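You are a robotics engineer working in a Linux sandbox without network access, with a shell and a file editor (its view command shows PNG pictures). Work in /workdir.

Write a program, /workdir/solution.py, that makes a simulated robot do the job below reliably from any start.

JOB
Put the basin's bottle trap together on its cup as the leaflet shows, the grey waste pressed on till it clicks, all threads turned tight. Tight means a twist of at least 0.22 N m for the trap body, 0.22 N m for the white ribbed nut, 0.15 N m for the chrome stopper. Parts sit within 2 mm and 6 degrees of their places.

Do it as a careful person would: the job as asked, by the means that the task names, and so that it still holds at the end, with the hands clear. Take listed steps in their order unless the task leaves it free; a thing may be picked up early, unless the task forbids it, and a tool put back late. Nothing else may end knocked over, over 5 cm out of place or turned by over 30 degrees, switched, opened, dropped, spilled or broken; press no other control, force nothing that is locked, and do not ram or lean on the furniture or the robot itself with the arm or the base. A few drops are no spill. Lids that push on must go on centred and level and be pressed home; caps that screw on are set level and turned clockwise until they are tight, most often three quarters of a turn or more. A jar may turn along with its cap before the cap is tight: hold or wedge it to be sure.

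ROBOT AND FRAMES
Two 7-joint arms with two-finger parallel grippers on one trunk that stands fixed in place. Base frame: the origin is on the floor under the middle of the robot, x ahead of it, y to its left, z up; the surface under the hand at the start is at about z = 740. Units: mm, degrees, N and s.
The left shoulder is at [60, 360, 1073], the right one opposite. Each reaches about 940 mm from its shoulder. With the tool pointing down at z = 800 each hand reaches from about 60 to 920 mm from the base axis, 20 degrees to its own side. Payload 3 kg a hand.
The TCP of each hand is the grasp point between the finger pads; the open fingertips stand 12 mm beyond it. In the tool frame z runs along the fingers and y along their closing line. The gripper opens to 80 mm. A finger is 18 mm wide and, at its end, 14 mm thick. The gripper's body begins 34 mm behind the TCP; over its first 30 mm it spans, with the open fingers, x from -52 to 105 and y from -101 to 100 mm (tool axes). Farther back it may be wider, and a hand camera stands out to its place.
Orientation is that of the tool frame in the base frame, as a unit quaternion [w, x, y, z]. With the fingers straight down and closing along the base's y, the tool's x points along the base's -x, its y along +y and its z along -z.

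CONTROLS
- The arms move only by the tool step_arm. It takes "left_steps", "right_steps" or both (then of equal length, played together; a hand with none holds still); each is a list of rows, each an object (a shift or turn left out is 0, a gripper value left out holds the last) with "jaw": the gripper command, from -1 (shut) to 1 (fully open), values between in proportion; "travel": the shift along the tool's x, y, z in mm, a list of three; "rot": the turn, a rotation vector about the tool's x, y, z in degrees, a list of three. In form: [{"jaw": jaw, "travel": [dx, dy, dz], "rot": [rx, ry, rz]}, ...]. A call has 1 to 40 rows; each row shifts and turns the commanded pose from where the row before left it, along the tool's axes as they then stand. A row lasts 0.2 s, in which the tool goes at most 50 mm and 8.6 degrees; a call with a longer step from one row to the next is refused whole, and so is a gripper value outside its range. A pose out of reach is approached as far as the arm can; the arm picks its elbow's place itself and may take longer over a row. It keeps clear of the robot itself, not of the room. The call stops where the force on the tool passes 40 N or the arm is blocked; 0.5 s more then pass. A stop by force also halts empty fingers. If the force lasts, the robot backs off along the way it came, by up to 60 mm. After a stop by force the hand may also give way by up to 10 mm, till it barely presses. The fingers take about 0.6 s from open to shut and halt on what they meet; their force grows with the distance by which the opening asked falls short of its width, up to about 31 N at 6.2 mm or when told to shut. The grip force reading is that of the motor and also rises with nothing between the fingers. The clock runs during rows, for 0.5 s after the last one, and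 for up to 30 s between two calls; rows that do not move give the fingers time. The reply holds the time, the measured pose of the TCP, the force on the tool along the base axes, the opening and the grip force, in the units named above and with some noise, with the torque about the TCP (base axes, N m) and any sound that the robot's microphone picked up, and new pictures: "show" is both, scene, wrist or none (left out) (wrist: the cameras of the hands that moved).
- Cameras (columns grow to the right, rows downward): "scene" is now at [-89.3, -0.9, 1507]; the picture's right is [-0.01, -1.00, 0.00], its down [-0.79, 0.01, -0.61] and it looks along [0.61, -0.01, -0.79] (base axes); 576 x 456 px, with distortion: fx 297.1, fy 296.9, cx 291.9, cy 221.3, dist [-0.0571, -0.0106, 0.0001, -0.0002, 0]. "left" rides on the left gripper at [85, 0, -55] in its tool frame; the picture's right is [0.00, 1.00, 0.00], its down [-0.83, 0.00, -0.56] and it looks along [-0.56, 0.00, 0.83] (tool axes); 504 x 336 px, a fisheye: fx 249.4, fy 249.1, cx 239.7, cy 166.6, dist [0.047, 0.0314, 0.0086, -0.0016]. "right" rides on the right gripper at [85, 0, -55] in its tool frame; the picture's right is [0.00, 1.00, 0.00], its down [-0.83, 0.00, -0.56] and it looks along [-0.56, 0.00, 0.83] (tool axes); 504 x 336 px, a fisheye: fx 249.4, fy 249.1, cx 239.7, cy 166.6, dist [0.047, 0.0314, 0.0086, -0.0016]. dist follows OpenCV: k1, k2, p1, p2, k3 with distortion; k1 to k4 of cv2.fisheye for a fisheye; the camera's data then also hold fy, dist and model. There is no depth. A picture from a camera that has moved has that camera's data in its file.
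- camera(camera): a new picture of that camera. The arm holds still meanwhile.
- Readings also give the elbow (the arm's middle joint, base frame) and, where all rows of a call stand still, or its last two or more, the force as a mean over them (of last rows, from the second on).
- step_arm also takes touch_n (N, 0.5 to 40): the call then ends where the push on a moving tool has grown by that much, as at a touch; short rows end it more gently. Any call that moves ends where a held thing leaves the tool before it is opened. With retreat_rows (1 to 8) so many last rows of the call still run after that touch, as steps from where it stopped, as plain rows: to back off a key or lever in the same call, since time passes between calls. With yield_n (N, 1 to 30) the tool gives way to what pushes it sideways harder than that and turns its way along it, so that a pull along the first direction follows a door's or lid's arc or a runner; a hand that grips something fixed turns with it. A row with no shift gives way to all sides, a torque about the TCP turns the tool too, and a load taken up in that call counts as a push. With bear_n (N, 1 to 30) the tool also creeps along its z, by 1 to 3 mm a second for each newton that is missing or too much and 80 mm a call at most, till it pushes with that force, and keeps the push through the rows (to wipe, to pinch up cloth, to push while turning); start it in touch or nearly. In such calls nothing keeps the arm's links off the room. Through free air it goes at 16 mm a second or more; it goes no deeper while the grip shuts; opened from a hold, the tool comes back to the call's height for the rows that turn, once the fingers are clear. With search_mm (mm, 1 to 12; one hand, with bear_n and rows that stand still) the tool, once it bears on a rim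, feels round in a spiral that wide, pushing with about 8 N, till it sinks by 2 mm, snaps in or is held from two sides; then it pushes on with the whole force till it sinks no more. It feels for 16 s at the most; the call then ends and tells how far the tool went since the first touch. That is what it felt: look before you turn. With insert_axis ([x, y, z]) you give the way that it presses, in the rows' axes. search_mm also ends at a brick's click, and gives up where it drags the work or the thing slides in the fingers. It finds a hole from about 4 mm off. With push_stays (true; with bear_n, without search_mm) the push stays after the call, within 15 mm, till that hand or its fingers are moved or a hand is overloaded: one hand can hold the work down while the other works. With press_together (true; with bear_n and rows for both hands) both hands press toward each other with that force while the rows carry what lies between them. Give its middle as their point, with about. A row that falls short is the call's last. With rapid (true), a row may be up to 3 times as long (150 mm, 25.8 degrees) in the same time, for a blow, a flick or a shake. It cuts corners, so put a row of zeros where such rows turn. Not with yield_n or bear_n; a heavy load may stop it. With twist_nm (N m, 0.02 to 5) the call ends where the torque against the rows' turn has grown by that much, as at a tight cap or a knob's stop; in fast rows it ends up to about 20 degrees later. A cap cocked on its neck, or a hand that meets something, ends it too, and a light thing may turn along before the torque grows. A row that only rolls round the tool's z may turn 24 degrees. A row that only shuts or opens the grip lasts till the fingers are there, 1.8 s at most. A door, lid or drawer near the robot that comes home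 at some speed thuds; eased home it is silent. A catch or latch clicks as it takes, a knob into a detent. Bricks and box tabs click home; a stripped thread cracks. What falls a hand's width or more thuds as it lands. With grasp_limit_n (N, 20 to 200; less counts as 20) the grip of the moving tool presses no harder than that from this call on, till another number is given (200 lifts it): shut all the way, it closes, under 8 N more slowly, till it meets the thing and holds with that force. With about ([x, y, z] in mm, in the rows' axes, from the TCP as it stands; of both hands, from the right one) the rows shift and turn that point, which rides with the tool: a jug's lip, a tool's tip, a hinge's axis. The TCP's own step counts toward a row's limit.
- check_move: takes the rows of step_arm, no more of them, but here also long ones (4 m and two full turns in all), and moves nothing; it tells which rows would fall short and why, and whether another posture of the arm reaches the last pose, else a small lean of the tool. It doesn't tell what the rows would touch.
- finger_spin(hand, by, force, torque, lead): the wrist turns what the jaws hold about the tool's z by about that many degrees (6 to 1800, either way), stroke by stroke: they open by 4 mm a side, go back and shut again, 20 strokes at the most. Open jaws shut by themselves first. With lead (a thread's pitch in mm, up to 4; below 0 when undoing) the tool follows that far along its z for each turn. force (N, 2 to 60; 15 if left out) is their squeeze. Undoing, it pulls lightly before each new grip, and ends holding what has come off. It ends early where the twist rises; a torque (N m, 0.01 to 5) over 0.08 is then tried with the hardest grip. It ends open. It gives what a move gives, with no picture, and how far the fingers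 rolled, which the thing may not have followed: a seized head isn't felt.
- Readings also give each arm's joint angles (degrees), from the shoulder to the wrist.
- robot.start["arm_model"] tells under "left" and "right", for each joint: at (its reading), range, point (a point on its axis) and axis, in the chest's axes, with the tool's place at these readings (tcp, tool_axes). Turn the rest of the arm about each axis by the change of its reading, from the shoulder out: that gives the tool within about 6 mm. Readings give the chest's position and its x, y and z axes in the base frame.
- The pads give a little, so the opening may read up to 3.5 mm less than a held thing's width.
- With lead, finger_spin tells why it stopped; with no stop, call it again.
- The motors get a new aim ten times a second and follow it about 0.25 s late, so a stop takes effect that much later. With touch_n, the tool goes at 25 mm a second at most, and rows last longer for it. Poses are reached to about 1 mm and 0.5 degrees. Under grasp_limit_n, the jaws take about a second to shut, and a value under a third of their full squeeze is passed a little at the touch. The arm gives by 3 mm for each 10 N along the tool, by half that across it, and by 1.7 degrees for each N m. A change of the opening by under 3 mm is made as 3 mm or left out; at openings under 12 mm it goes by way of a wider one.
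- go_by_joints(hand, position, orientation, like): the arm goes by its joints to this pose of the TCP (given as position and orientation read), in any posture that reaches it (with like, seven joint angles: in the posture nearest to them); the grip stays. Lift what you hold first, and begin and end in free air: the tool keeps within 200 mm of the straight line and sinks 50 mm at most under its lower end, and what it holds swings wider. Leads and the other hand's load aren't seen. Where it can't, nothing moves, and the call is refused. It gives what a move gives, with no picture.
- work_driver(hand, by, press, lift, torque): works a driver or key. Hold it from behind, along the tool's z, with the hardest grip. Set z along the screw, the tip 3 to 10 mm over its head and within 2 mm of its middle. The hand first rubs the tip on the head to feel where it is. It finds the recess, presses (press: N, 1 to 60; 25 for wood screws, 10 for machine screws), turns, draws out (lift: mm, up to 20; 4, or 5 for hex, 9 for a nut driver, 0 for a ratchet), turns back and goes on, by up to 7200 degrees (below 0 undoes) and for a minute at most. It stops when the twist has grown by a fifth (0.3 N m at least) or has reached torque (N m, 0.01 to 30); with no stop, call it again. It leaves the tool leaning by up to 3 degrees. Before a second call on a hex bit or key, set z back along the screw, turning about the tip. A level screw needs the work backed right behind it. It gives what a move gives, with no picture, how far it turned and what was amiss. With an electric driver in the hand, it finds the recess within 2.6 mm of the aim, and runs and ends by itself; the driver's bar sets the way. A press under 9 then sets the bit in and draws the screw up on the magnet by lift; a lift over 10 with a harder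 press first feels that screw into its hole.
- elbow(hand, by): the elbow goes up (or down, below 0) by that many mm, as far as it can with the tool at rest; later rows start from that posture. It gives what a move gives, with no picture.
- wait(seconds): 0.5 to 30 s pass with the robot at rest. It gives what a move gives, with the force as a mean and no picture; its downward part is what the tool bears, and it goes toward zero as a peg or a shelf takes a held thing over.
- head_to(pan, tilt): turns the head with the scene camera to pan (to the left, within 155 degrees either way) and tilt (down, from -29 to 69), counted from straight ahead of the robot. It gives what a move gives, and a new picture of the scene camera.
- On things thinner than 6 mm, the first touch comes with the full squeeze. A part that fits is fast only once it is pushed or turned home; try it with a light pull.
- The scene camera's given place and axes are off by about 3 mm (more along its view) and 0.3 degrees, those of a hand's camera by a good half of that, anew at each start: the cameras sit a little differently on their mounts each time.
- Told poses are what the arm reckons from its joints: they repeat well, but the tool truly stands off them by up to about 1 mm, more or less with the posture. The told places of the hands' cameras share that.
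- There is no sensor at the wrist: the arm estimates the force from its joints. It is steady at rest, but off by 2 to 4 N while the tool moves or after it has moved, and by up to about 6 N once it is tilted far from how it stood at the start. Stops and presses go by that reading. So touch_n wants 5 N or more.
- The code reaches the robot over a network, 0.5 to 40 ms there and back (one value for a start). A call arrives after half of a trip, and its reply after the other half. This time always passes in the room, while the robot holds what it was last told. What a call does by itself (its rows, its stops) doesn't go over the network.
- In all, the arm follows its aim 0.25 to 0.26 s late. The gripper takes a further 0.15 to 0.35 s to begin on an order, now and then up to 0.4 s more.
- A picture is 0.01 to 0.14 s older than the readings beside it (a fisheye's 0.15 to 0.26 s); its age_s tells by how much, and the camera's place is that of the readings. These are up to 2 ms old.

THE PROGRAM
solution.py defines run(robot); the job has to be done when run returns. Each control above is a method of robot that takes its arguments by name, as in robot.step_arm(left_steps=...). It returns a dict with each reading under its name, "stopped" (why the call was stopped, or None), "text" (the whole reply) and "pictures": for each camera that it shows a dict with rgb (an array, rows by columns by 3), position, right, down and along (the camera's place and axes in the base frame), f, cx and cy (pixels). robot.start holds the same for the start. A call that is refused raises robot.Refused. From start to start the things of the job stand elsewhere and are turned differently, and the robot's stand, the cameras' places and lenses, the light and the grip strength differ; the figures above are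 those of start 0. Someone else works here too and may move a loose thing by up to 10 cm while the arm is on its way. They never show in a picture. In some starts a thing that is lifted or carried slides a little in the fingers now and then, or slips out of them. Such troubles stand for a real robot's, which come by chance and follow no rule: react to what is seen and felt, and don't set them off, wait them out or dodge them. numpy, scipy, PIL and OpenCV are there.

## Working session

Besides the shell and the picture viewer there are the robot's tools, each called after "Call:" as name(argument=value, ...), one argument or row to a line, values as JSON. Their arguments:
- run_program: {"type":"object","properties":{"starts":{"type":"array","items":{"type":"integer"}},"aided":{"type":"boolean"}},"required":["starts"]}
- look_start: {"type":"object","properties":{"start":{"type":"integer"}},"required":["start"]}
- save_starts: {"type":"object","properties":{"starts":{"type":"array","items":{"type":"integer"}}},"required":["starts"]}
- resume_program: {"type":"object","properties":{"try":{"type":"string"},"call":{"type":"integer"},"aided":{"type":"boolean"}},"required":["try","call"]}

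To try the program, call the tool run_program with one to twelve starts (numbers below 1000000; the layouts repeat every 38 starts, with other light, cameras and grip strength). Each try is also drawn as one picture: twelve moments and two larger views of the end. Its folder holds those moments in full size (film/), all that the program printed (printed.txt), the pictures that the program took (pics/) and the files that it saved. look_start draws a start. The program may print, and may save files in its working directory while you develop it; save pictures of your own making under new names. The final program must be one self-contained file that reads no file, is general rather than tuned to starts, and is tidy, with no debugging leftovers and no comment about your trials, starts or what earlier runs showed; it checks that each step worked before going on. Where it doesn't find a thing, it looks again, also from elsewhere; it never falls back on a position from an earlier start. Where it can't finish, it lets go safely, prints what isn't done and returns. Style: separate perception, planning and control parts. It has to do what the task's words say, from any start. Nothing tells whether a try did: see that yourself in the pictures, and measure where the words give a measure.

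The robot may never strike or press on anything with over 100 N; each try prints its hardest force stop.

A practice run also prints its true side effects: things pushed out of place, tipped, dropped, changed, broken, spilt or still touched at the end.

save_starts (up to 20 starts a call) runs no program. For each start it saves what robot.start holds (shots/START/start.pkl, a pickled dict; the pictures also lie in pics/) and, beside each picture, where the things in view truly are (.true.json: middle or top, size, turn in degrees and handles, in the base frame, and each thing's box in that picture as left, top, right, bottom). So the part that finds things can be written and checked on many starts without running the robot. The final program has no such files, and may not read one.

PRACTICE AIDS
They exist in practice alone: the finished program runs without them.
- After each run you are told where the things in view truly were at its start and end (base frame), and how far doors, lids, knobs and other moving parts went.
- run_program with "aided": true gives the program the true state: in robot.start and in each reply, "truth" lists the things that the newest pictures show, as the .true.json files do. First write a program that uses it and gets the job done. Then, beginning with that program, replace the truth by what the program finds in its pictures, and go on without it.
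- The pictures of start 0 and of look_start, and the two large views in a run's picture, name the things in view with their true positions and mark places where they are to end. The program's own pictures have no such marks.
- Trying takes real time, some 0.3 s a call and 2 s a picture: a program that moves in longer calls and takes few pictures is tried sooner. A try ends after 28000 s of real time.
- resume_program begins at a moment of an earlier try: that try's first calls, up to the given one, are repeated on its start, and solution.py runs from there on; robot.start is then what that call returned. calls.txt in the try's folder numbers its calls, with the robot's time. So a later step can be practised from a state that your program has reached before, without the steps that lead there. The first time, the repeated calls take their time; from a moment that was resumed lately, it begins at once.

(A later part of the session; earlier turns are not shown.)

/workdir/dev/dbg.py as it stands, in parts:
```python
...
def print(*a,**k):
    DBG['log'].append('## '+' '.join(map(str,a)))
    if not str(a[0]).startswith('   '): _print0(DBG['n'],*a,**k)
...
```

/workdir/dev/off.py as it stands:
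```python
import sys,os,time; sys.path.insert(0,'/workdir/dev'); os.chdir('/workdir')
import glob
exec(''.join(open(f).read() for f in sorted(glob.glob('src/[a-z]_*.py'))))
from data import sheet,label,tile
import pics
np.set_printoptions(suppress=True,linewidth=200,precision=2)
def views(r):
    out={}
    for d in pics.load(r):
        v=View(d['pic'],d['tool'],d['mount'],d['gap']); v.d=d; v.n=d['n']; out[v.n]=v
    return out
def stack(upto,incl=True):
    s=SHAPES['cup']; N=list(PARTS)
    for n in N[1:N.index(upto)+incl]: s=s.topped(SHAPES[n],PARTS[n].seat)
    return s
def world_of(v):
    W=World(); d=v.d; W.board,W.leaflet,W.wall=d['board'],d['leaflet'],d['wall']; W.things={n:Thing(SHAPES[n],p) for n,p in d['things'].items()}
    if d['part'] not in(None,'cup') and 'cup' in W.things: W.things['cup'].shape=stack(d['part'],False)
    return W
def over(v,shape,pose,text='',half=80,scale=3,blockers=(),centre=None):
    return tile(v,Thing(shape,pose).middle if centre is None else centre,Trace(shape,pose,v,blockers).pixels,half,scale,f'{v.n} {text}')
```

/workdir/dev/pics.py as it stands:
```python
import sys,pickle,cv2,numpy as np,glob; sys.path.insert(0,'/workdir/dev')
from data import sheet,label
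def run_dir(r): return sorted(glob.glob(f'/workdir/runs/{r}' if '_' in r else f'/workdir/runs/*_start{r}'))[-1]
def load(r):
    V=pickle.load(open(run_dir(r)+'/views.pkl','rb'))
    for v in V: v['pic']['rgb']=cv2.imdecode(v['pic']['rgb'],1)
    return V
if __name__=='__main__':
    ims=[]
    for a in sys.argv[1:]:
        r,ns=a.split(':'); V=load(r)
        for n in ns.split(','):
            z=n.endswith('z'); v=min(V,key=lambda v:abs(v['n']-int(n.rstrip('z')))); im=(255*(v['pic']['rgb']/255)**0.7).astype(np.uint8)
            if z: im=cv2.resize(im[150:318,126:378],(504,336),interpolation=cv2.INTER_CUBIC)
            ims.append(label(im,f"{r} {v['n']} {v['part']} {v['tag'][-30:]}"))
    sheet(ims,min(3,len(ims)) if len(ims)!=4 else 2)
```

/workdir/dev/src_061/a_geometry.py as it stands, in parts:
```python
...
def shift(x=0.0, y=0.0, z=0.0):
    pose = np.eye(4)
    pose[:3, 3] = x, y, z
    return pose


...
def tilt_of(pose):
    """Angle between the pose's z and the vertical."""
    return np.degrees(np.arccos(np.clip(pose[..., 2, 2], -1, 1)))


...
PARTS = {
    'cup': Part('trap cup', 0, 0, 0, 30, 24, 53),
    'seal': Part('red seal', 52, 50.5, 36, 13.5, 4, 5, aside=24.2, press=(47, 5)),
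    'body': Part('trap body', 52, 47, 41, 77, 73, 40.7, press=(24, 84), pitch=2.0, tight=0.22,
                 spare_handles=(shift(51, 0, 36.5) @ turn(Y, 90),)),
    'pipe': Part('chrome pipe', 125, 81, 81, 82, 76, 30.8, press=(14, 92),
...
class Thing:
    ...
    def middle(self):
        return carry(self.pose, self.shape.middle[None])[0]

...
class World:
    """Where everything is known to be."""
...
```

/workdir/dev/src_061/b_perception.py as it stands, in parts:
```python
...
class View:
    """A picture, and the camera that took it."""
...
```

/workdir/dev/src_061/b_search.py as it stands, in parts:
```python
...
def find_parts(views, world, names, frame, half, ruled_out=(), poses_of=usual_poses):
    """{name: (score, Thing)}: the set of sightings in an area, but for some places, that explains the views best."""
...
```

```bash
cd /workdir && sed -n 290,560p src/e_job.py; cat dev/build.sh; cat dev/dbg.py
```

```text
            print('   pushed', name, round(self.height_of_load(hand) - part.seat, 1))
        self.trap.shape = self.trap.shape.topped(SHAPES[name], self.height_of_load(hand))
        hand.let_go()
        hand.rise(STAND_OFF)

    def come_over(self, height, gap, **wishes):
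        """Gives an empty hand that stands centred over the trap, with its fingertips at that height."""
        hand, plan = self.rig.choose('get over the trap', lambda hand: plan_over(
            self.world, hand, height + FINGERTIP + 15, TOOL_DOWN, **wishes))
        hand.set_gap(gap)
        hand.travel(plan.tool, plan.joints)
        hand.align(moved(plan.tool, -15 * Z), within=0.5)
        return hand

    def press_down(self, name, pose, heading):
        """Presses a part down with the fingertips, on the two sides that lie along that heading.

        A ring that still stands over the rim is only pressed flush with it, which keeps it from tipping.
        """
        part = PARTS[name]
        gap, face = part.press
        top = carry(pose, SHAPES[name].hull)[:, 2].max()
        if part.ring and top > part.meets + 1.5:
            gap -= 10
        above = max(self.trap.shape.height, top) + 3
        hand = self.come_over(above, gap, headings=(heading - 90, heading + 90))
        start = hand.commanded
        hand.press(above - part.seat - face, 32.0)
        print('   press', name, gap, round(hand.pose[2, 3] - BOARD_Z - FINGERTIP - face - part.seat, 1))
        hand.move(moved(start, 10 * Z))

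    def take_off(self, name, pose):
        """Takes a ring that hangs askew on the trap by its crest, a soft one by its sides, and lays it on the board."""
        part, shape, heading = PARTS[name], SHAPES[name], heading_of(pose[:3, 2])
        downhill, to_foot = self.trap.pose @ turn(Z, heading), shift(part.aside, 0, -shape.height / 2)
        crest = (placed(downhill @ turn(Y, tilt_of(pose)), (self.trap.pose @ pose)[:3, 3]) @ inverse(to_foot))[:3, 3]
        headings = heading + np.array([0, 180] if part.soft else [-90, 90])
        hand = self.come_over(self.trap.shape.height + 15, part.opening, headings=headings)
        hand.move(placed(hand.commanded, [*crest[:2], hand.commanded[2, 3]]), 6.0)
        hand.feel(placed(hand.commanded, crest + (FINGERTIP - 5) * Z))
        hand.grip(part)
        squared = downhill @ turn(Y, 90 * (tilt_of(pose) > 45))       # the pads turn it level or upright
        hand.load = Thing(shape, inverse(hand.pose) @ placed(squared, crest) @ to_foot)
        clear = moved(hand.commanded, STAND_OFF * Z)
        hand.play(hand.rows_to(clear, 3.0))       # this may stop where the ring comes free and goes limp
        hand.move(clear, 4.0)
        if not hand.holding:
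            raise Trouble(f'the {part.title} slipped out of the fingers')
        self.set_down(hand, name)

    def seat(self, name, pose):
        """Presses a part until it is seen to be home, or on its thread. Gives its pose there."""
        part = PARTS[name]
        for presses in range(7):
            if pose is None:
                raise Trouble(f'the {part.title} is not on the trap')
            level, height = tilt_of(pose) < 4.5, pose[2, 3]
            silent = name == 'waste' and not any(sound in self.rig.sounds for sound in ('snap', 'click'))
            if level and (height < part.lands + 2 if part.pitch else presses > 2 * silent and height < part.seat + 1.5):
                return pose
            hanging = part.ring and carry(pose, SHAPES[name].hull)[:, 2].max() > part.meets + 4
            if hanging and (presses > 2 or tilt_of(pose) > 19) or tilt_of(pose) > 45:
                self.take_off(name, pose)
                break
            self.press_down(name, pose, heading_of(pose[:3, 2]) if tilt_of(pose) > 2 else 70 * presses)
            pose = self.lookout.inspect(name)
        raise Trouble(f'the {part.title} does not go home')

    # Threads

    def stroke(self, hand, part, degrees, give):
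        """Turns the gripped part clockwise, leaning on it till the arm gives by so much, to keep the cup still."""
        hand.go([{'travel': [0, 0, give + part.pitch * degrees / 360]}, *hand.roll(degrees), {'travel': [0, 0, -give]}])

    def come_round(self, name, height, reserve):
        """Gives a hand with its open fingers round a part that sits at that height on the trap."""
        part, trap = PARTS[name], self.trap
        hand = self.come_over(trap.shape.height + 4, part.opening, reserve=reserve)
        if hand.feel(moved(hand.commanded, (BOARD_Z + height + part.grip - hand.pose[2, 3]) * Z), 10.0, 3.0):
            raise Trouble(f'the fingers met something on the way to the {part.title}')
        return hand

    def leave_trap(self, hand):
        if hand.gripped:
            hand.let_go()
        self.trap.pose = placed(self.trap.pose, [*hand.pose[:2, 3], BOARD_Z])
        hand.rise(STAND_OFF)

    def screw_down(self, name, height):
        """Runs a part down its thread, stroke by stroke, with the trap standing free."""
        part = PARTS[name]
        lead = part.pitch * STROKE / 360
        hand, due = self.come_round(name, height, WOUND_UP - 90), height
        while True:
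            score, pose = find_between_fingers(hand.look(), name, height)
            if score < SEEN:
                raise Trouble(f'the {part.title} is not between the fingers')
            height = pose[2, 3] - BOARD_Z
            print('   stroke', (pose - hand.pose)[:2, 3].round(1), round(height - part.seat, 1), round(due - part.seat, 1), round(score, 2))
            if due < part.seat - (1.2 if height < part.seat + 1.2 else 8):
                break
            upright = levelled(hand.commanded @ TOOL_DOWN) @ TOOL_DOWN
            hand.go(hand.rows_to(placed(upright, pose[:3, 3] + part.grip * Z), 10.0) + hand.roll(-90))
            hand.grip(part)
            behind = height - max(due, part.seat)
            self.stroke(hand, part, STROKE, np.clip(3 * behind, 2.5, 8))
            hand.let_go()
            hand.go(hand.roll(90 - STROKE))
            due, height = due - lead, max(height - lead, part.seat)
        self.leave_trap(hand)

    def tighten(self, name):
        """Turns a part tight with one hand while the other holds the trap from the side."""
        part = PARTS[name]
        for attempt in range(5):
            pose = self.seat(name, self.lookout.inspect(name))
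            hand = self.come_round(name, pose[2, 3], MIDWAY)
            holder = self.rig.other(hand)
            if hold := plan_hold(self.world, hand, holder, name):
                break
            hand.grip(part)
            if attempt == 1:
                hand.move(moved(hand.commanded, plan_slide(self.world, self.rig.hands)), 8.0)
            self.stroke(hand, part, 80, 0)
            self.leave_trap(hand)
        else:
            raise Trouble('there is no room to hold the trap')
        roll, lift, plan = hold
        print('   hold', round(roll), lift, round(plan.cost, 1), (plan.tool[:3, 3] - self.trap.pose[:3, 3]).round(), plan.tool[:3, 2].round(2))
        hand.go(hand.roll(roll))
        hand.grip(part)
        stand_off = plan.tool @ shift(z=-HOLDER_STAND_OFF)
        holder.travel(stand_off, plan.joints)
        hand.rise(lift, 10.0)
        holder.move(plan.tool @ shift(z=-50))
        if holder.feel(plan.tool, 10.0, 4.0):
            raise Trouble('the holding hand met something on its way')
        holder.set_gap(0)
        self.twist(hand, holder, part)
        holder.set_gap(80)
        holder.move(stand_off)
        if lift:
            hand.rise(8 - lift, 10.0)
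            hand.press(12, 8.0)
        self.leave_trap(hand)
        holder.park()

    def twist(self, hand, holder, part):
        """Turns the gripped part in small steps until the hands feel well over the twist that it must have."""
        def felt():
            return np.array([hand.reading('ft_torque')[2], -holder.reading('ft_torque')[2]])

        for _ in range(10):
            hand.go([{}] * 3)
            idle, twists = felt(), [0.0]
            for _ in range(TIGHTENING_TURN // 3):
                hand.go(hand.roll(3, stride=1) + [{}] * 3)
                twists.append(np.mean(felt() - idle))
                print('   twist', (felt() - idle).round(2))
                if min(twists[-2:]) > 2.1 * part.tight:
                    return
            if np.median(twists) > 1.6 * part.tight:      # the pads slide on it: it turns no more
                return
            hand.let_go()
            hand.go(hand.roll(-TIGHTENING_TURN))
            hand.grip(part)
        raise Trouble(f'the {part.title} does not get tight')

    # The whole

    def may_be_on_trap(self, name):
        thing = self.world.things.get(name)
        return thing is None or norm((thing.middle - self.trap.middle)[:2]) < 65

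    def fit_part(self, name):
        """Takes a part to its place, from wherever it is."""
        if name == 'cup':
            self.set_down(self.fetch(name), name, to_work=True)
            self.trap.pose = shift(*self.trap.pose[:2, 3], BOARD_Z)
            self.lookout.locate_trap(name)
            return
        if not self.may_be_on_trap(name) or (pose := self.lookout.inspect(name)) is None:
            self.put_on(self.fetch(name), name)
            pose = self.lookout.inspect(name)
        pose = self.seat(name, pose)
        if PARTS[name].pitch:
            self.screw_down(name, pose[2, 3])
            self.tighten(name)
            if self.seat(name, self.lookout.inspect(name))[2, 3] > PARTS[name].seat + 1.5:
                raise Trouble(f'the {PARTS[name].title} is tight before it is home')

    def free_hand(self, hand, name):
        """After a mishap: leaves a hand empty and clear, with what it held resting on the trap or the board."""
        pose = hand.pose @ (hand.load.pose if hand.load else np.eye(4))
        offset = (pose - self.trap.pose)[:3, 3] if self.done else np.full(3, np.inf)
        at_trap = norm(offset[:2]) < 12 and offset[2] < PARTS[name].meets - 5
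        sideways = lean_of(hand.pose) > 65
        if hand.load and hand.holding and not at_trap:
            hand.rise(min(max(1040 - hand.pose[2, 3], 0), STAND_OFF), 6.0)
            return self.set_down(hand, name)
        if hand.load and not at_trap:
            self.world.things[name] = Thing(hand.load.shape, shift(*pose[:2, 3], BOARD_Z))
        elif hand.holding and lean_of(hand.pose) < 10:
            hand.press(150, 12.0)
        if hand.gripped:
            hand.let_go()
        elif sideways:
            hand.set_gap(80)
        if hand.pose[2, 3] < 1020:
            hand.feel(hand.commanded @ shift(z=-HOLDER_STAND_OFF if sideways else -STAND_OFF), 15.0, 5.0)

    def free_hands(self, name):
        for hand in sorted(self.rig.hands, key=lambda hand: (bool(hand.load), -lean_of(hand.pose))):
            if hand.load or not hand.parked:
                self.free_hand(hand, name)

    def finish_part(self, name):
        """Fits a part, trying anew after each mishap."""
        self.aim_off, self.world.misgrips = np.zeros(3), []
        for attempt in range(ATTEMPTS):
            for hand in self.rig.hands:
                hand.setbacks = hand.setbacks + (not hand.parked) if attempt else 0
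            try:
                if attempt:
                    self.free_hands(name)
                return self.fit_part(name)
            except Trouble as trouble:
                print(f'While fitting the {PARTS[name].title}: {trouble}.')
        self.free_hands(name)
        raise Trouble(f'the {PARTS[name].title} could not be fitted')

    def work(self):
        self.lookout.read_room()
        for name in PARTS:
            self.finish_part(name)
            self.done.append(name)

    def withdraw(self):
        """Takes the hands clear of the work; what one of them still holds is first lowered until it rests."""
        for hand in self.rig.hands:
            try:
                if hand.holding:
                    hand.press(hand.pose[2, 3] - TABLE_Z, 25.0)
                if hand.gripped:
                    hand.let_go()
                hand.park()
            except Trouble as trouble:
                print(f'While withdrawing: {trouble}.')


def run(robot):
    fitter = Fitter(Rig(robot))
    try:
        fitter.work()
        print('The trap is put together.')
    except Trouble as trouble:
        missing = ', '.join(part.title for name, part in PARTS.items() if name not in fitter.done)
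        print(f'Stopped, because {trouble}. Not fitted: {missing}.')
    finally:
        fitter.withdraw()
#!/bin/sh
# no arguments: the final program (diagnostic prints left out); else with the given harness files
cd /workdir
if [ $# = 0 ]; then cat src/[a-z]_*.py | grep -v "^ *print('   " > solution.py; else cat src/[a-z]_*.py "$@" > solution.py; fi


# ---- development harness ----
import pickle, sys, time, traceback
np.set_printoptions(suppress=True,linewidth=200)
SHORT={'trap cup':'cup','red seal':'seal','trap body':'body','chrome pipe':'pipe','blue washer':'washer','white ribbed nut':'nut','grey waste':'waste','black gasket':'gasket','chrome strainer':'strainer','chrome stopper':'stopper','trap parts board':'board','trap leaflet':'leaflet'}
DBG=dict(n=0,log=[],views=[],truth={},states={},part=None,fitter=None)
def _chain():
    f=sys._getframe(2); out=[]
    while f and f.f_code.co_name!='run':
        if f.f_code.co_name not in('play','go','work','fit_part','_fit_part','_look','_call','finish_part'): out.append(f.f_code.co_name)
        f=f.f_back
    return '>'.join(out[::-1])
_call0=Rig.call
def _call(self,control,**kw):
    DBG['n']+=1
    try: r=_call0(self,control,**kw)
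    except Refusal as e: note('REFUSED',str(e)[:200]); raise
    side=kw.get('hand') or ('left' if 'left_steps' in kw else 'right')
    for t in r.get('truth') or []: DBG['truth'][SHORT.get(t['name'],t['name'])]=t
    tr=''
    if r.get('pictures'):
        for n in dict.fromkeys((DBG['part'],'cup')):
            t=DBG['truth'].get(n)
            if t: tr+=f" |{n} {[int(v) for v in t['centre'][:2]]} z{[int(v) for v in t['foot_top_z']]} t{t['tilt']:.0f} y{t['yaw']:.0f}"
    R=self.readings
    DBG['log'].append(f"{DBG['n']} {R['time']:.0f}s {DBG['part']} {_chain()} {side[0]} {R[side+'_position']} F{R[side+'_ft_force']} Tz{R[side+'_ft_torque'][2]} g{R[side+'_finger_gap']}/{R[side+'_grip_force']:.0f} q{R[side+'_joint angles'][3]:.0f}/{R[side+'_joint angles'][6]:.0f}"
        .replace(', ',' ')+(f" STOP {r['stopped'].split(': ',1)[-1][:40]}" if r.get('stopped') else '')+(f" HEARD {r['heard']}" if r.get('heard') else '')+tr)
    return r
Rig.call=_call
_look0=Hand.look
def _look(self,*a,**k):
    v=_look0(self,*a,**k); pic=dict(self.rig.readings['pictures'][self.side]); pic['rgb']=cv2.imencode('.png',pic['rgb'])[1]
    W=self.rig.world
    DBG['views'].append(dict(n=DBG['n'],part=DBG['part'],tag=_chain(),pic=pic,side=self.side,tool=self.pose,mount=self.mount,gap=self.gap,truth=dict(DBG['truth']),
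        things={n:t.pose.copy() for n,t in W.things.items()},load=self.load and self.load.pose.copy(),board=W.board,leaflet=W.leaflet,wall=W.wall))
    return v
Hand.look=_look
_print0=print
def print(*a,**k):
    DBG['log'].append('## '+' '.join(map(str,a)))
    if not str(a[0]).startswith('   '): _print0(DBG['n'],*a,**k)
def note(*a): DBG['log'].append('## '+' '.join(map(str,a)))
def _snap(rig):
    W=rig.world
    return dict(n=DBG['n'],part=DBG['part'],board=W.board,leaflet=W.leaflet,wall=W.wall,rails=[r.pose for r in W.rails],things={n:t.pose.copy() for n,t in W.things.items()},
        trap_height=W.things['cup'].shape.height if 'cup' in W.things else 0,idle=W.idle_arm,
        hands=[dict(pose=h.pose,joints=h.joints,gap=h.gap,load=h.load and h.load.pose,parked=h.parked,pinch=h.gripped is not None and h.gripped is not PARTS.get(DBG['part'])) for h in rig.hands],
        start={k:v for k,v in DBG['start'].items() if k in('arm_model','chest position','chest axes')})
DBG['troubles']=[]
def _trouble(self,*a):
    Exception.__init__(self,*a)
    if DBG['fitter']: DBG['troubles'].append({**_snap(DBG['fitter'].rig),'text':a[0],'chain':_chain()})
Trouble.__init__=_trouble
def _wrap(name,show):
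    f=globals()[name]
    def g(*a,**k):
        r=f(*a,**k); note(name,show(r,*a)); return r
    globals()[name]=g
_wrap('find_load',lambda r,v,n,l,*_:f"d{(r.pose-l.pose)[:3,3].round(1)} at{r.pose[:3,3].round(1)} lean {lean_of(r.pose):.1f} fit {fitness(r.shape,v.tool@r.pose,[v]):.2f}")
_wrap('find_top',lambda r,v,t,*_:f"{r[0]:.2f} at{r[1][:2,3].round(1)} d{(r[1]-t.pose)[:2,3].round(1)}")
_wrap('find_trap',lambda r,v,sh,g,*_:f"{r[0]:.2f} at{r[1][:2,3].round(1)} d{(r[1]-g)[:2,3].round(1)} yaw {heading_of(r[1][:3,0]):.0f}")
_wrap('plan_detour',lambda r,*_: r and f"n{len(r[0])} top {r[0][:,2,3].max():.0f}")
_wrap('study_part',lambda r,*_: r[1] and f"{r[0]:.2f} at{r[1].middle.round(1)} tilt {tilt_of(r[1].pose):.0f}")
_fit_part0=Fitter.fit_part
def _fit_part(self,name,*a,**k):
    DBG['part']=name; DBG['fitter']=self; W=self.world
    DBG['states'][DBG['n']]=dict(part=name,board=W.board,leaflet=W.leaflet,wall=W.wall,rails=[r.pose for r in W.rails],things={n:t.pose.copy() for n,t in W.things.items()},
        done=list(self.done),hands=[(h.mount,h.parked,h.parked_bulk) for h in self.rig.hands],
        start={k:v for k,v in DBG['start'].items() if k in('arm_model','chest position','chest axes')})
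    note('BEGIN',name,'cpu %.0f'%time.process_time())
    return _fit_part0(self,name,*a,**k)
Fitter.fit_part=_fit_part
_run0=run
def run(robot):
    DBG['start']=dict(robot.start)
    try:
        if 'STATE' in globals(): _resume(robot)
        _run0(robot)
    except Exception: _print0(traceback.format_exc()[-900:])
    finally:
        open('log.txt','w').write('\n'.join(DBG['log'])+'\n'); pickle.dump(DBG['views'],open('views.pkl','wb')); pickle.dump(DBG['states'],open('states.pkl','wb')); pickle.dump(DBG['troubles'],open('troubles.pkl','wb'))
        _print0('calls',DBG['n'],'pictures',len(DBG['views']),'cpu %.0f'%time.process_time())
def _resume(robot):
    S=pickle.loads(STATE); DBG['n']=S['n']; DBG['start'].update(S['start']); robot.start.update(S['start'])
    robot.start['pictures']={'left':None,'right':None}; globals()['find_mount']=lambda p:None
    init=Fitter.__init__
    def _init(self,rig):
        init(self,rig); W=self.world
        W.board,W.leaflet,W.wall=S['board'],S['leaflet'],S['wall']; W.rails=[Thing(RAILS,p) for p in S['rails']]
        W.things={n:Thing(SHAPES[n],p) for n,p in S['things'].items()}; self.done=S['done']
        if S['part']!='cup': self.trap.shape=built(S['part'],False)
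        for h,(m,p,b) in zip(rig.hands,S['hands']): h.mount,h.parked,h.parked_bulk=m,p,b
    Fitter.__init__=_init; Lookout.read_room=lambda self:None
    skip=list(S['done']); S['done'].clear(); fp=Fitter.fit_part
    Fitter.fit_part=lambda self,name,*a,**k: None if name in skip else fp(self,name,*a,**k)
```

```bash
cd /workdir && tail -50 runs/061_start120/calls.txt; ls runs/061_start120/pics | tail -50 | grep png | tr '\n' ' '; ls runs/061_start120/film
```

```text
676 1563.5 s step_arm
677 1565.8 s go_by_joints
678 1567.5 s step_arm
679 1569.5 s go_by_joints
680 1570.4 s step_arm
681 1590.1 s go_by_joints
682 1592.5 s go_by_joints
683 1594.7 s go_by_joints
684 1595.7 s step_arm
685 1596.9 s go_by_joints
686 1597.8 s step_arm
687 1604.0 s step_arm
688 1606.2 s go_by_joints
689 1608.1 s go_by_joints
690 1610.7 s step_arm
691 1611.7 s step_arm
692 1615.6 s go_by_joints
693 1616.5 s step_arm
694 1621.2 s go_by_joints
695 1622.1 s step_arm
696 1624.1 s go_by_joints
697 1625.0 s step_arm
698 1627.5 s go_by_joints
699 1629.2 s step_arm
700 1631.3 s go_by_joints
701 1632.2 s step_arm
702 1635.5 s go_by_joints
703 1637.8 s go_by_joints
704 1640.6 s go_by_joints
705 1642.6 s go_by_joints
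706 1644.3 s step_arm
707 1646.6 s go_by_joints
708 1647.6 s step_arm
709 1650.0 s go_by_joints
710 1650.9 s step_arm
711 1653.6 s go_by_joints
712 1654.5 s step_arm
713 1657.0 s go_by_joints
714 1658.7 s step_arm
715 1660.6 s go_by_joints
716 1661.5 s step_arm
717 1679.8 s step_arm
718 1683.3 s go_by_joints
719 1686.6 s step_arm
720 1687.6 s step_arm
721 1691.5 s go_by_joints
722 1692.4 s step_arm
723 1699.5 s step_arm
724 1704.2 s step_arm
725 1709.3 s step_arm
714_right.png 716_right.png 719_right.png 724_left.png 729_right.png 733_left.png 735_left.png 737_left.png 739_left.png 743_right.png 745_right.png 751_right.png 753_right.png 755_right.png 757_right.png 759_right.png 761_right.png 766_left.png 768_left.png 770_left.png 772_left.png 774_left.png 776_left.png 780_left.png 782_left.png 00_0s.png
01_57s.png
02_95s.png
03_150s.png
04_242s.png
05_405s.png
06_581s.png
07_854s.png
08_999s.png
09_1235s.png
10_1449s.png
11_1709s.png
```

```bash
cd /workdir && export OMP_NUM_THREADS=1 OPENBLAS_NUM_THREADS=1 && cat > dev/t_mem.py <<'EOF'
exec(open('/workdir/dev/off.py').read())
import resource,tracemalloc
def rss(): return resource.getrusage(resource.RUSAGE_SELF).ru_maxrss/1024
print('base',rss())
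D=[d for d in pics.load(sys.argv[1]) if d['part'] is None]
print('loaded',rss())
V=[View(d['pic'],d['tool'],d['mount'],d['gap']) for d in D]
import pickle
S=pickle.load(open(pics.run_dir(sys.argv[1])+'/states.pkl','rb')); S=S[min(S)]
W=World(); W.board,W.leaflet,W.wall=S['board'],S['leaflet'],S['wall']
tracemalloc.start()
t=time.time()
F=find_parts(V,W,list(PARTS),W.board@shift(40),(224,450))
print('peak MB',tracemalloc.get_traced_memory()[1]/1e6,'rss',rss(),'t',time.time()-t)
for n,(s,th) in F.items(): print(n,round(s,2),th.middle.round(1),round(float(tilt_of(th.pose))),(th.pose-S['things'][n])[:3,3].round(2))
EOF
python dev/t_mem.py 060_start100
```

```text
base 87.89453125
loaded 161.078125
peak MB 253.341693 rss 376.33984375 t 26.07451057434082
cup 0.62 [ 609.3 -204.9  776. ] 0 [0. 0. 0.]
seal 0.78 [632.  -45.  760.5] 0 [0. 0. 0.]
body 0.49 [779.9 128.8 772. ] 87 [0. 0. 0.]
pipe 0.59 [ 513.1 -188.7  786. ] 0 [0. 0. 0.]
washer 0.57 [ 828.1 -186.   750.2] 21 [0. 0. 0.]
nut 0.7 [568.3  33.7 759.1] 20 [0. 0. 0.]
waste 0.52 [ 804.8 -361.7  765. ] 0 [0. 0. 0.]
gasket 0.69 [ 689.7 -474.3  761. ] 0 [0. 0. 0.]
strainer 0.5 [ 550.1 -108.2  756. ] 0 [0. 0. 0.]
stopper 0.74 [ 732.4 -145.8  762. ] 0 [0. 0. 0.]
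```

View /workdir/runs/061_start120/film.png

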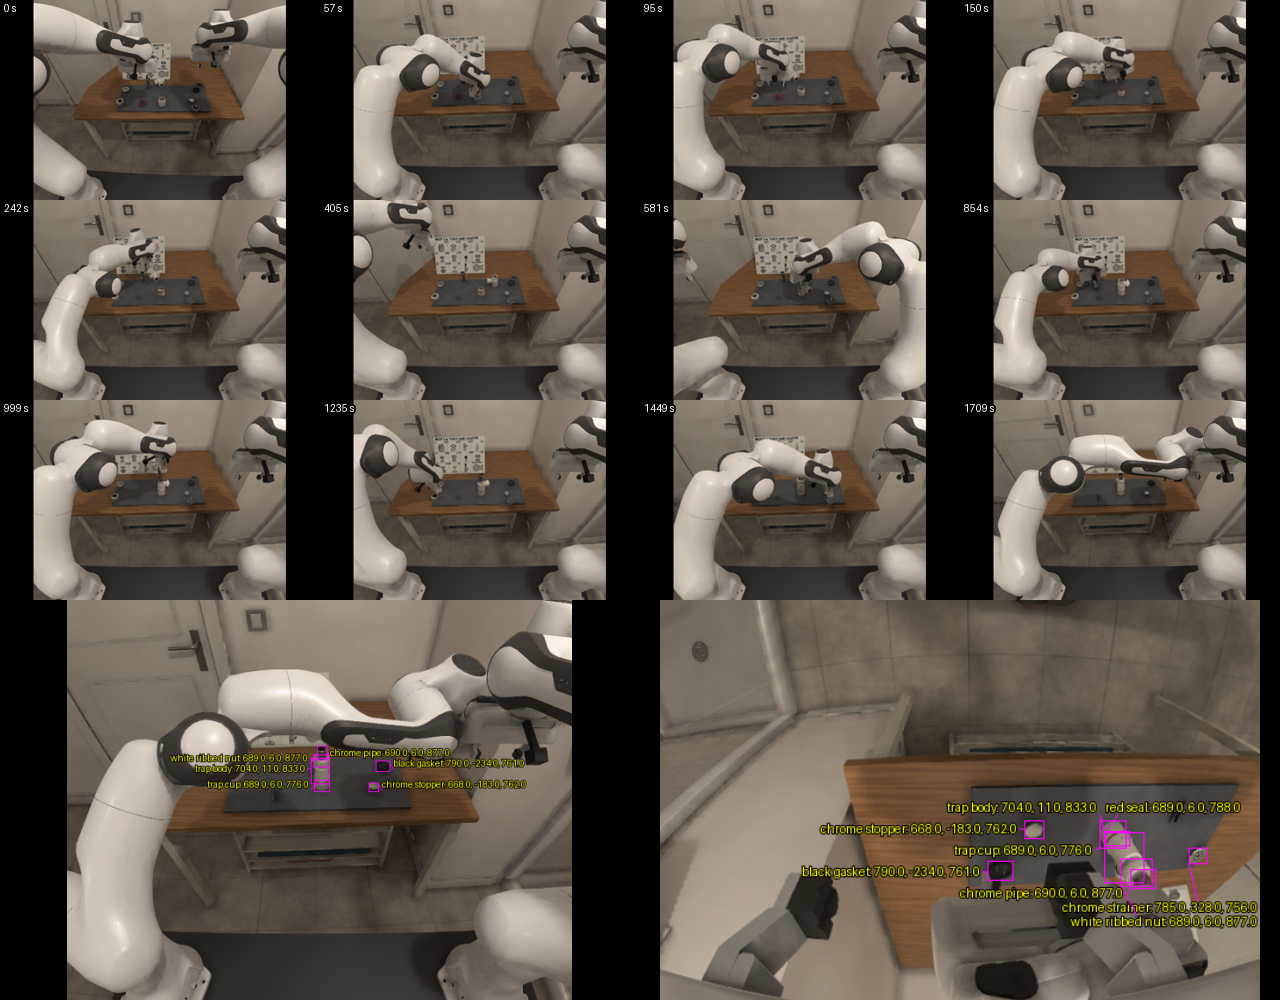

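```bash
cd /workdir && cat > dev/plainpics.py <<'EOF'
import sys,json,glob,os,cv2,numpy as np
# usage: RUNDIR a b  -> lists pictures; RUNDIR n,n,n -> v.png
d='/workdir/runs/'+sys.argv[1]+'/pics/'
F=sorted(glob.glob(d+'*.png'),key=lambda f:int(os.path.basename(f).split('_')[0]))
num=lambda f:int(os.path.basename(f).split('_')[0])
if len(sys.argv)>3:
    for f in F:
        if int(sys.argv[2])<=num(f)<=int(sys.argv[3]):
            j=json.load(open(f[:-3]+'json')); print(os.path.basename(f)[:-4],np.round(j['position']).astype(int),np.round(j['along'],2))
else:
    N=[int(x) for x in sys.argv[2].split(',')]; ims=[]
    for f in F:
        if num(f) in N:
            im=cv2.resize(cv2.imread(f),(504,336)); cv2.putText(im,os.path.basename(f)[:-4],(4,16),0,0.55,(0,255,255),1); ims.append(im)
    while len(ims)%3: ims.append(ims[0]*0)
    cv2.imwrite('/workdir/v.png',np.vstack([np.hstack(ims[i:i+3]) for i in range(0,len(ims),3)]))
EOF
python dev/plainpics.py 061_start120 640 712; sed -n 618,650p runs/061_start120/calls.txt | tr '\n' ';'
```

```text
640_left [ 762  134 1017] [-0.39 -0.67 -0.63]
677_left [ 544    3 1017] [ 0.77  0.01 -0.63]
679_left [ 688  152 1018] [ 0.   -0.77 -0.63]
683_left [585 -79 910] [ 0.   -0.74 -0.67]
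685_left [ 634 -199  951] [-0.36  0.   -0.93]
689_left [ 616 -121  889] [-0.2  -0.53 -0.83]
693_left [ 615 -120  890] [-0.2  -0.53 -0.83]
700_right [ 507 -246  934] [ 0.51  0.3  -0.81]
702_right [ 648 -307  911] [-0.37  0.64 -0.67]
704_right [ 698 -264 1048] [-0.45  0.26 -0.86]
706_right [ 459 -200 1048] [ 0.51 -0.   -0.86]
708_right [ 570 -211  936] [ 0.59 -0.   -0.81]
710_right [ 663 -334  912] [-0.    0.74 -0.67]
712_right [ 843 -250 1044] [-0.31 -0.   -0.95]
618 1434.5 s go_by_joints;619 1436.4 s go_by_joints;620 1437.3 s step_arm;621 1441.4 s go_by_joints;622 1442.4 s step_arm;623 1445.9 s go_by_joints;624 1448.5 s step_arm;625 1449.5 s step_arm;626 1452.4 s go_by_joints;627 1453.3 s step_arm;628 1457.3 s step_arm;629 1459.7 s go_by_joints;630 1461.4 s step_arm;631 1462.4 s step_arm;632 1463.8 s step_arm;633 1467.0 s step_arm;634 1468.8 s step_arm;635 1471.8 s step_arm;636 1473.4 s step_arm;637 1476.3 s step_arm;638 1478.8 s go_by_joints;639 1481.1 s go_by_joints;640 1482.3 s step_arm;641 1484.9 s go_by_joints;642 1485.9 s step_arm;643 1489.6 s go_by_joints;644 1490.6 s step_arm;645 1495.8 s go_by_joints;646 1496.7 s step_arm;647 1501.6 s go_by_joints;648 1502.5 s step_arm;649 1505.6 s go_by_joints;650 1506.6 s step_arm;
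```

```bash
cd /workdir && python dev/plainpics.py 061_start120 683,685,689,693,700,702,704,706,712; cat dev/drops.py
```

```text
import sys,re,glob
for pat in sys.argv[1:]:
  for f in sorted(glob.glob(f'/workdir/runs/{pat}*/log.txt')):
    L=open(f).read().split('\n')
    for i,l in enumerate(L):
        if l.startswith('## While') and ('left the tool' in l or 'slipped' in l):
            p=next(x for x in L[i::-1] if not x.startswith('##')); w=p.split(' ',4)
            nxt=next((x for x in L[i:] if x.startswith('## study') or 'inspect '+w[2] in x),'')
            pre=next((x for x in L[i::-1] if x.startswith('## study')),'')
            print(f.split('/')[-2],w[0],w[2],'>'.join(w[3].split('>')[-3:]),re.search(r'\[.*?\]',w[4])[0],'| was',pre[19:].split('tilt')[-1],'| ->',re.sub(r'\s+',' ',nxt[3:].replace('study_part','')))
```

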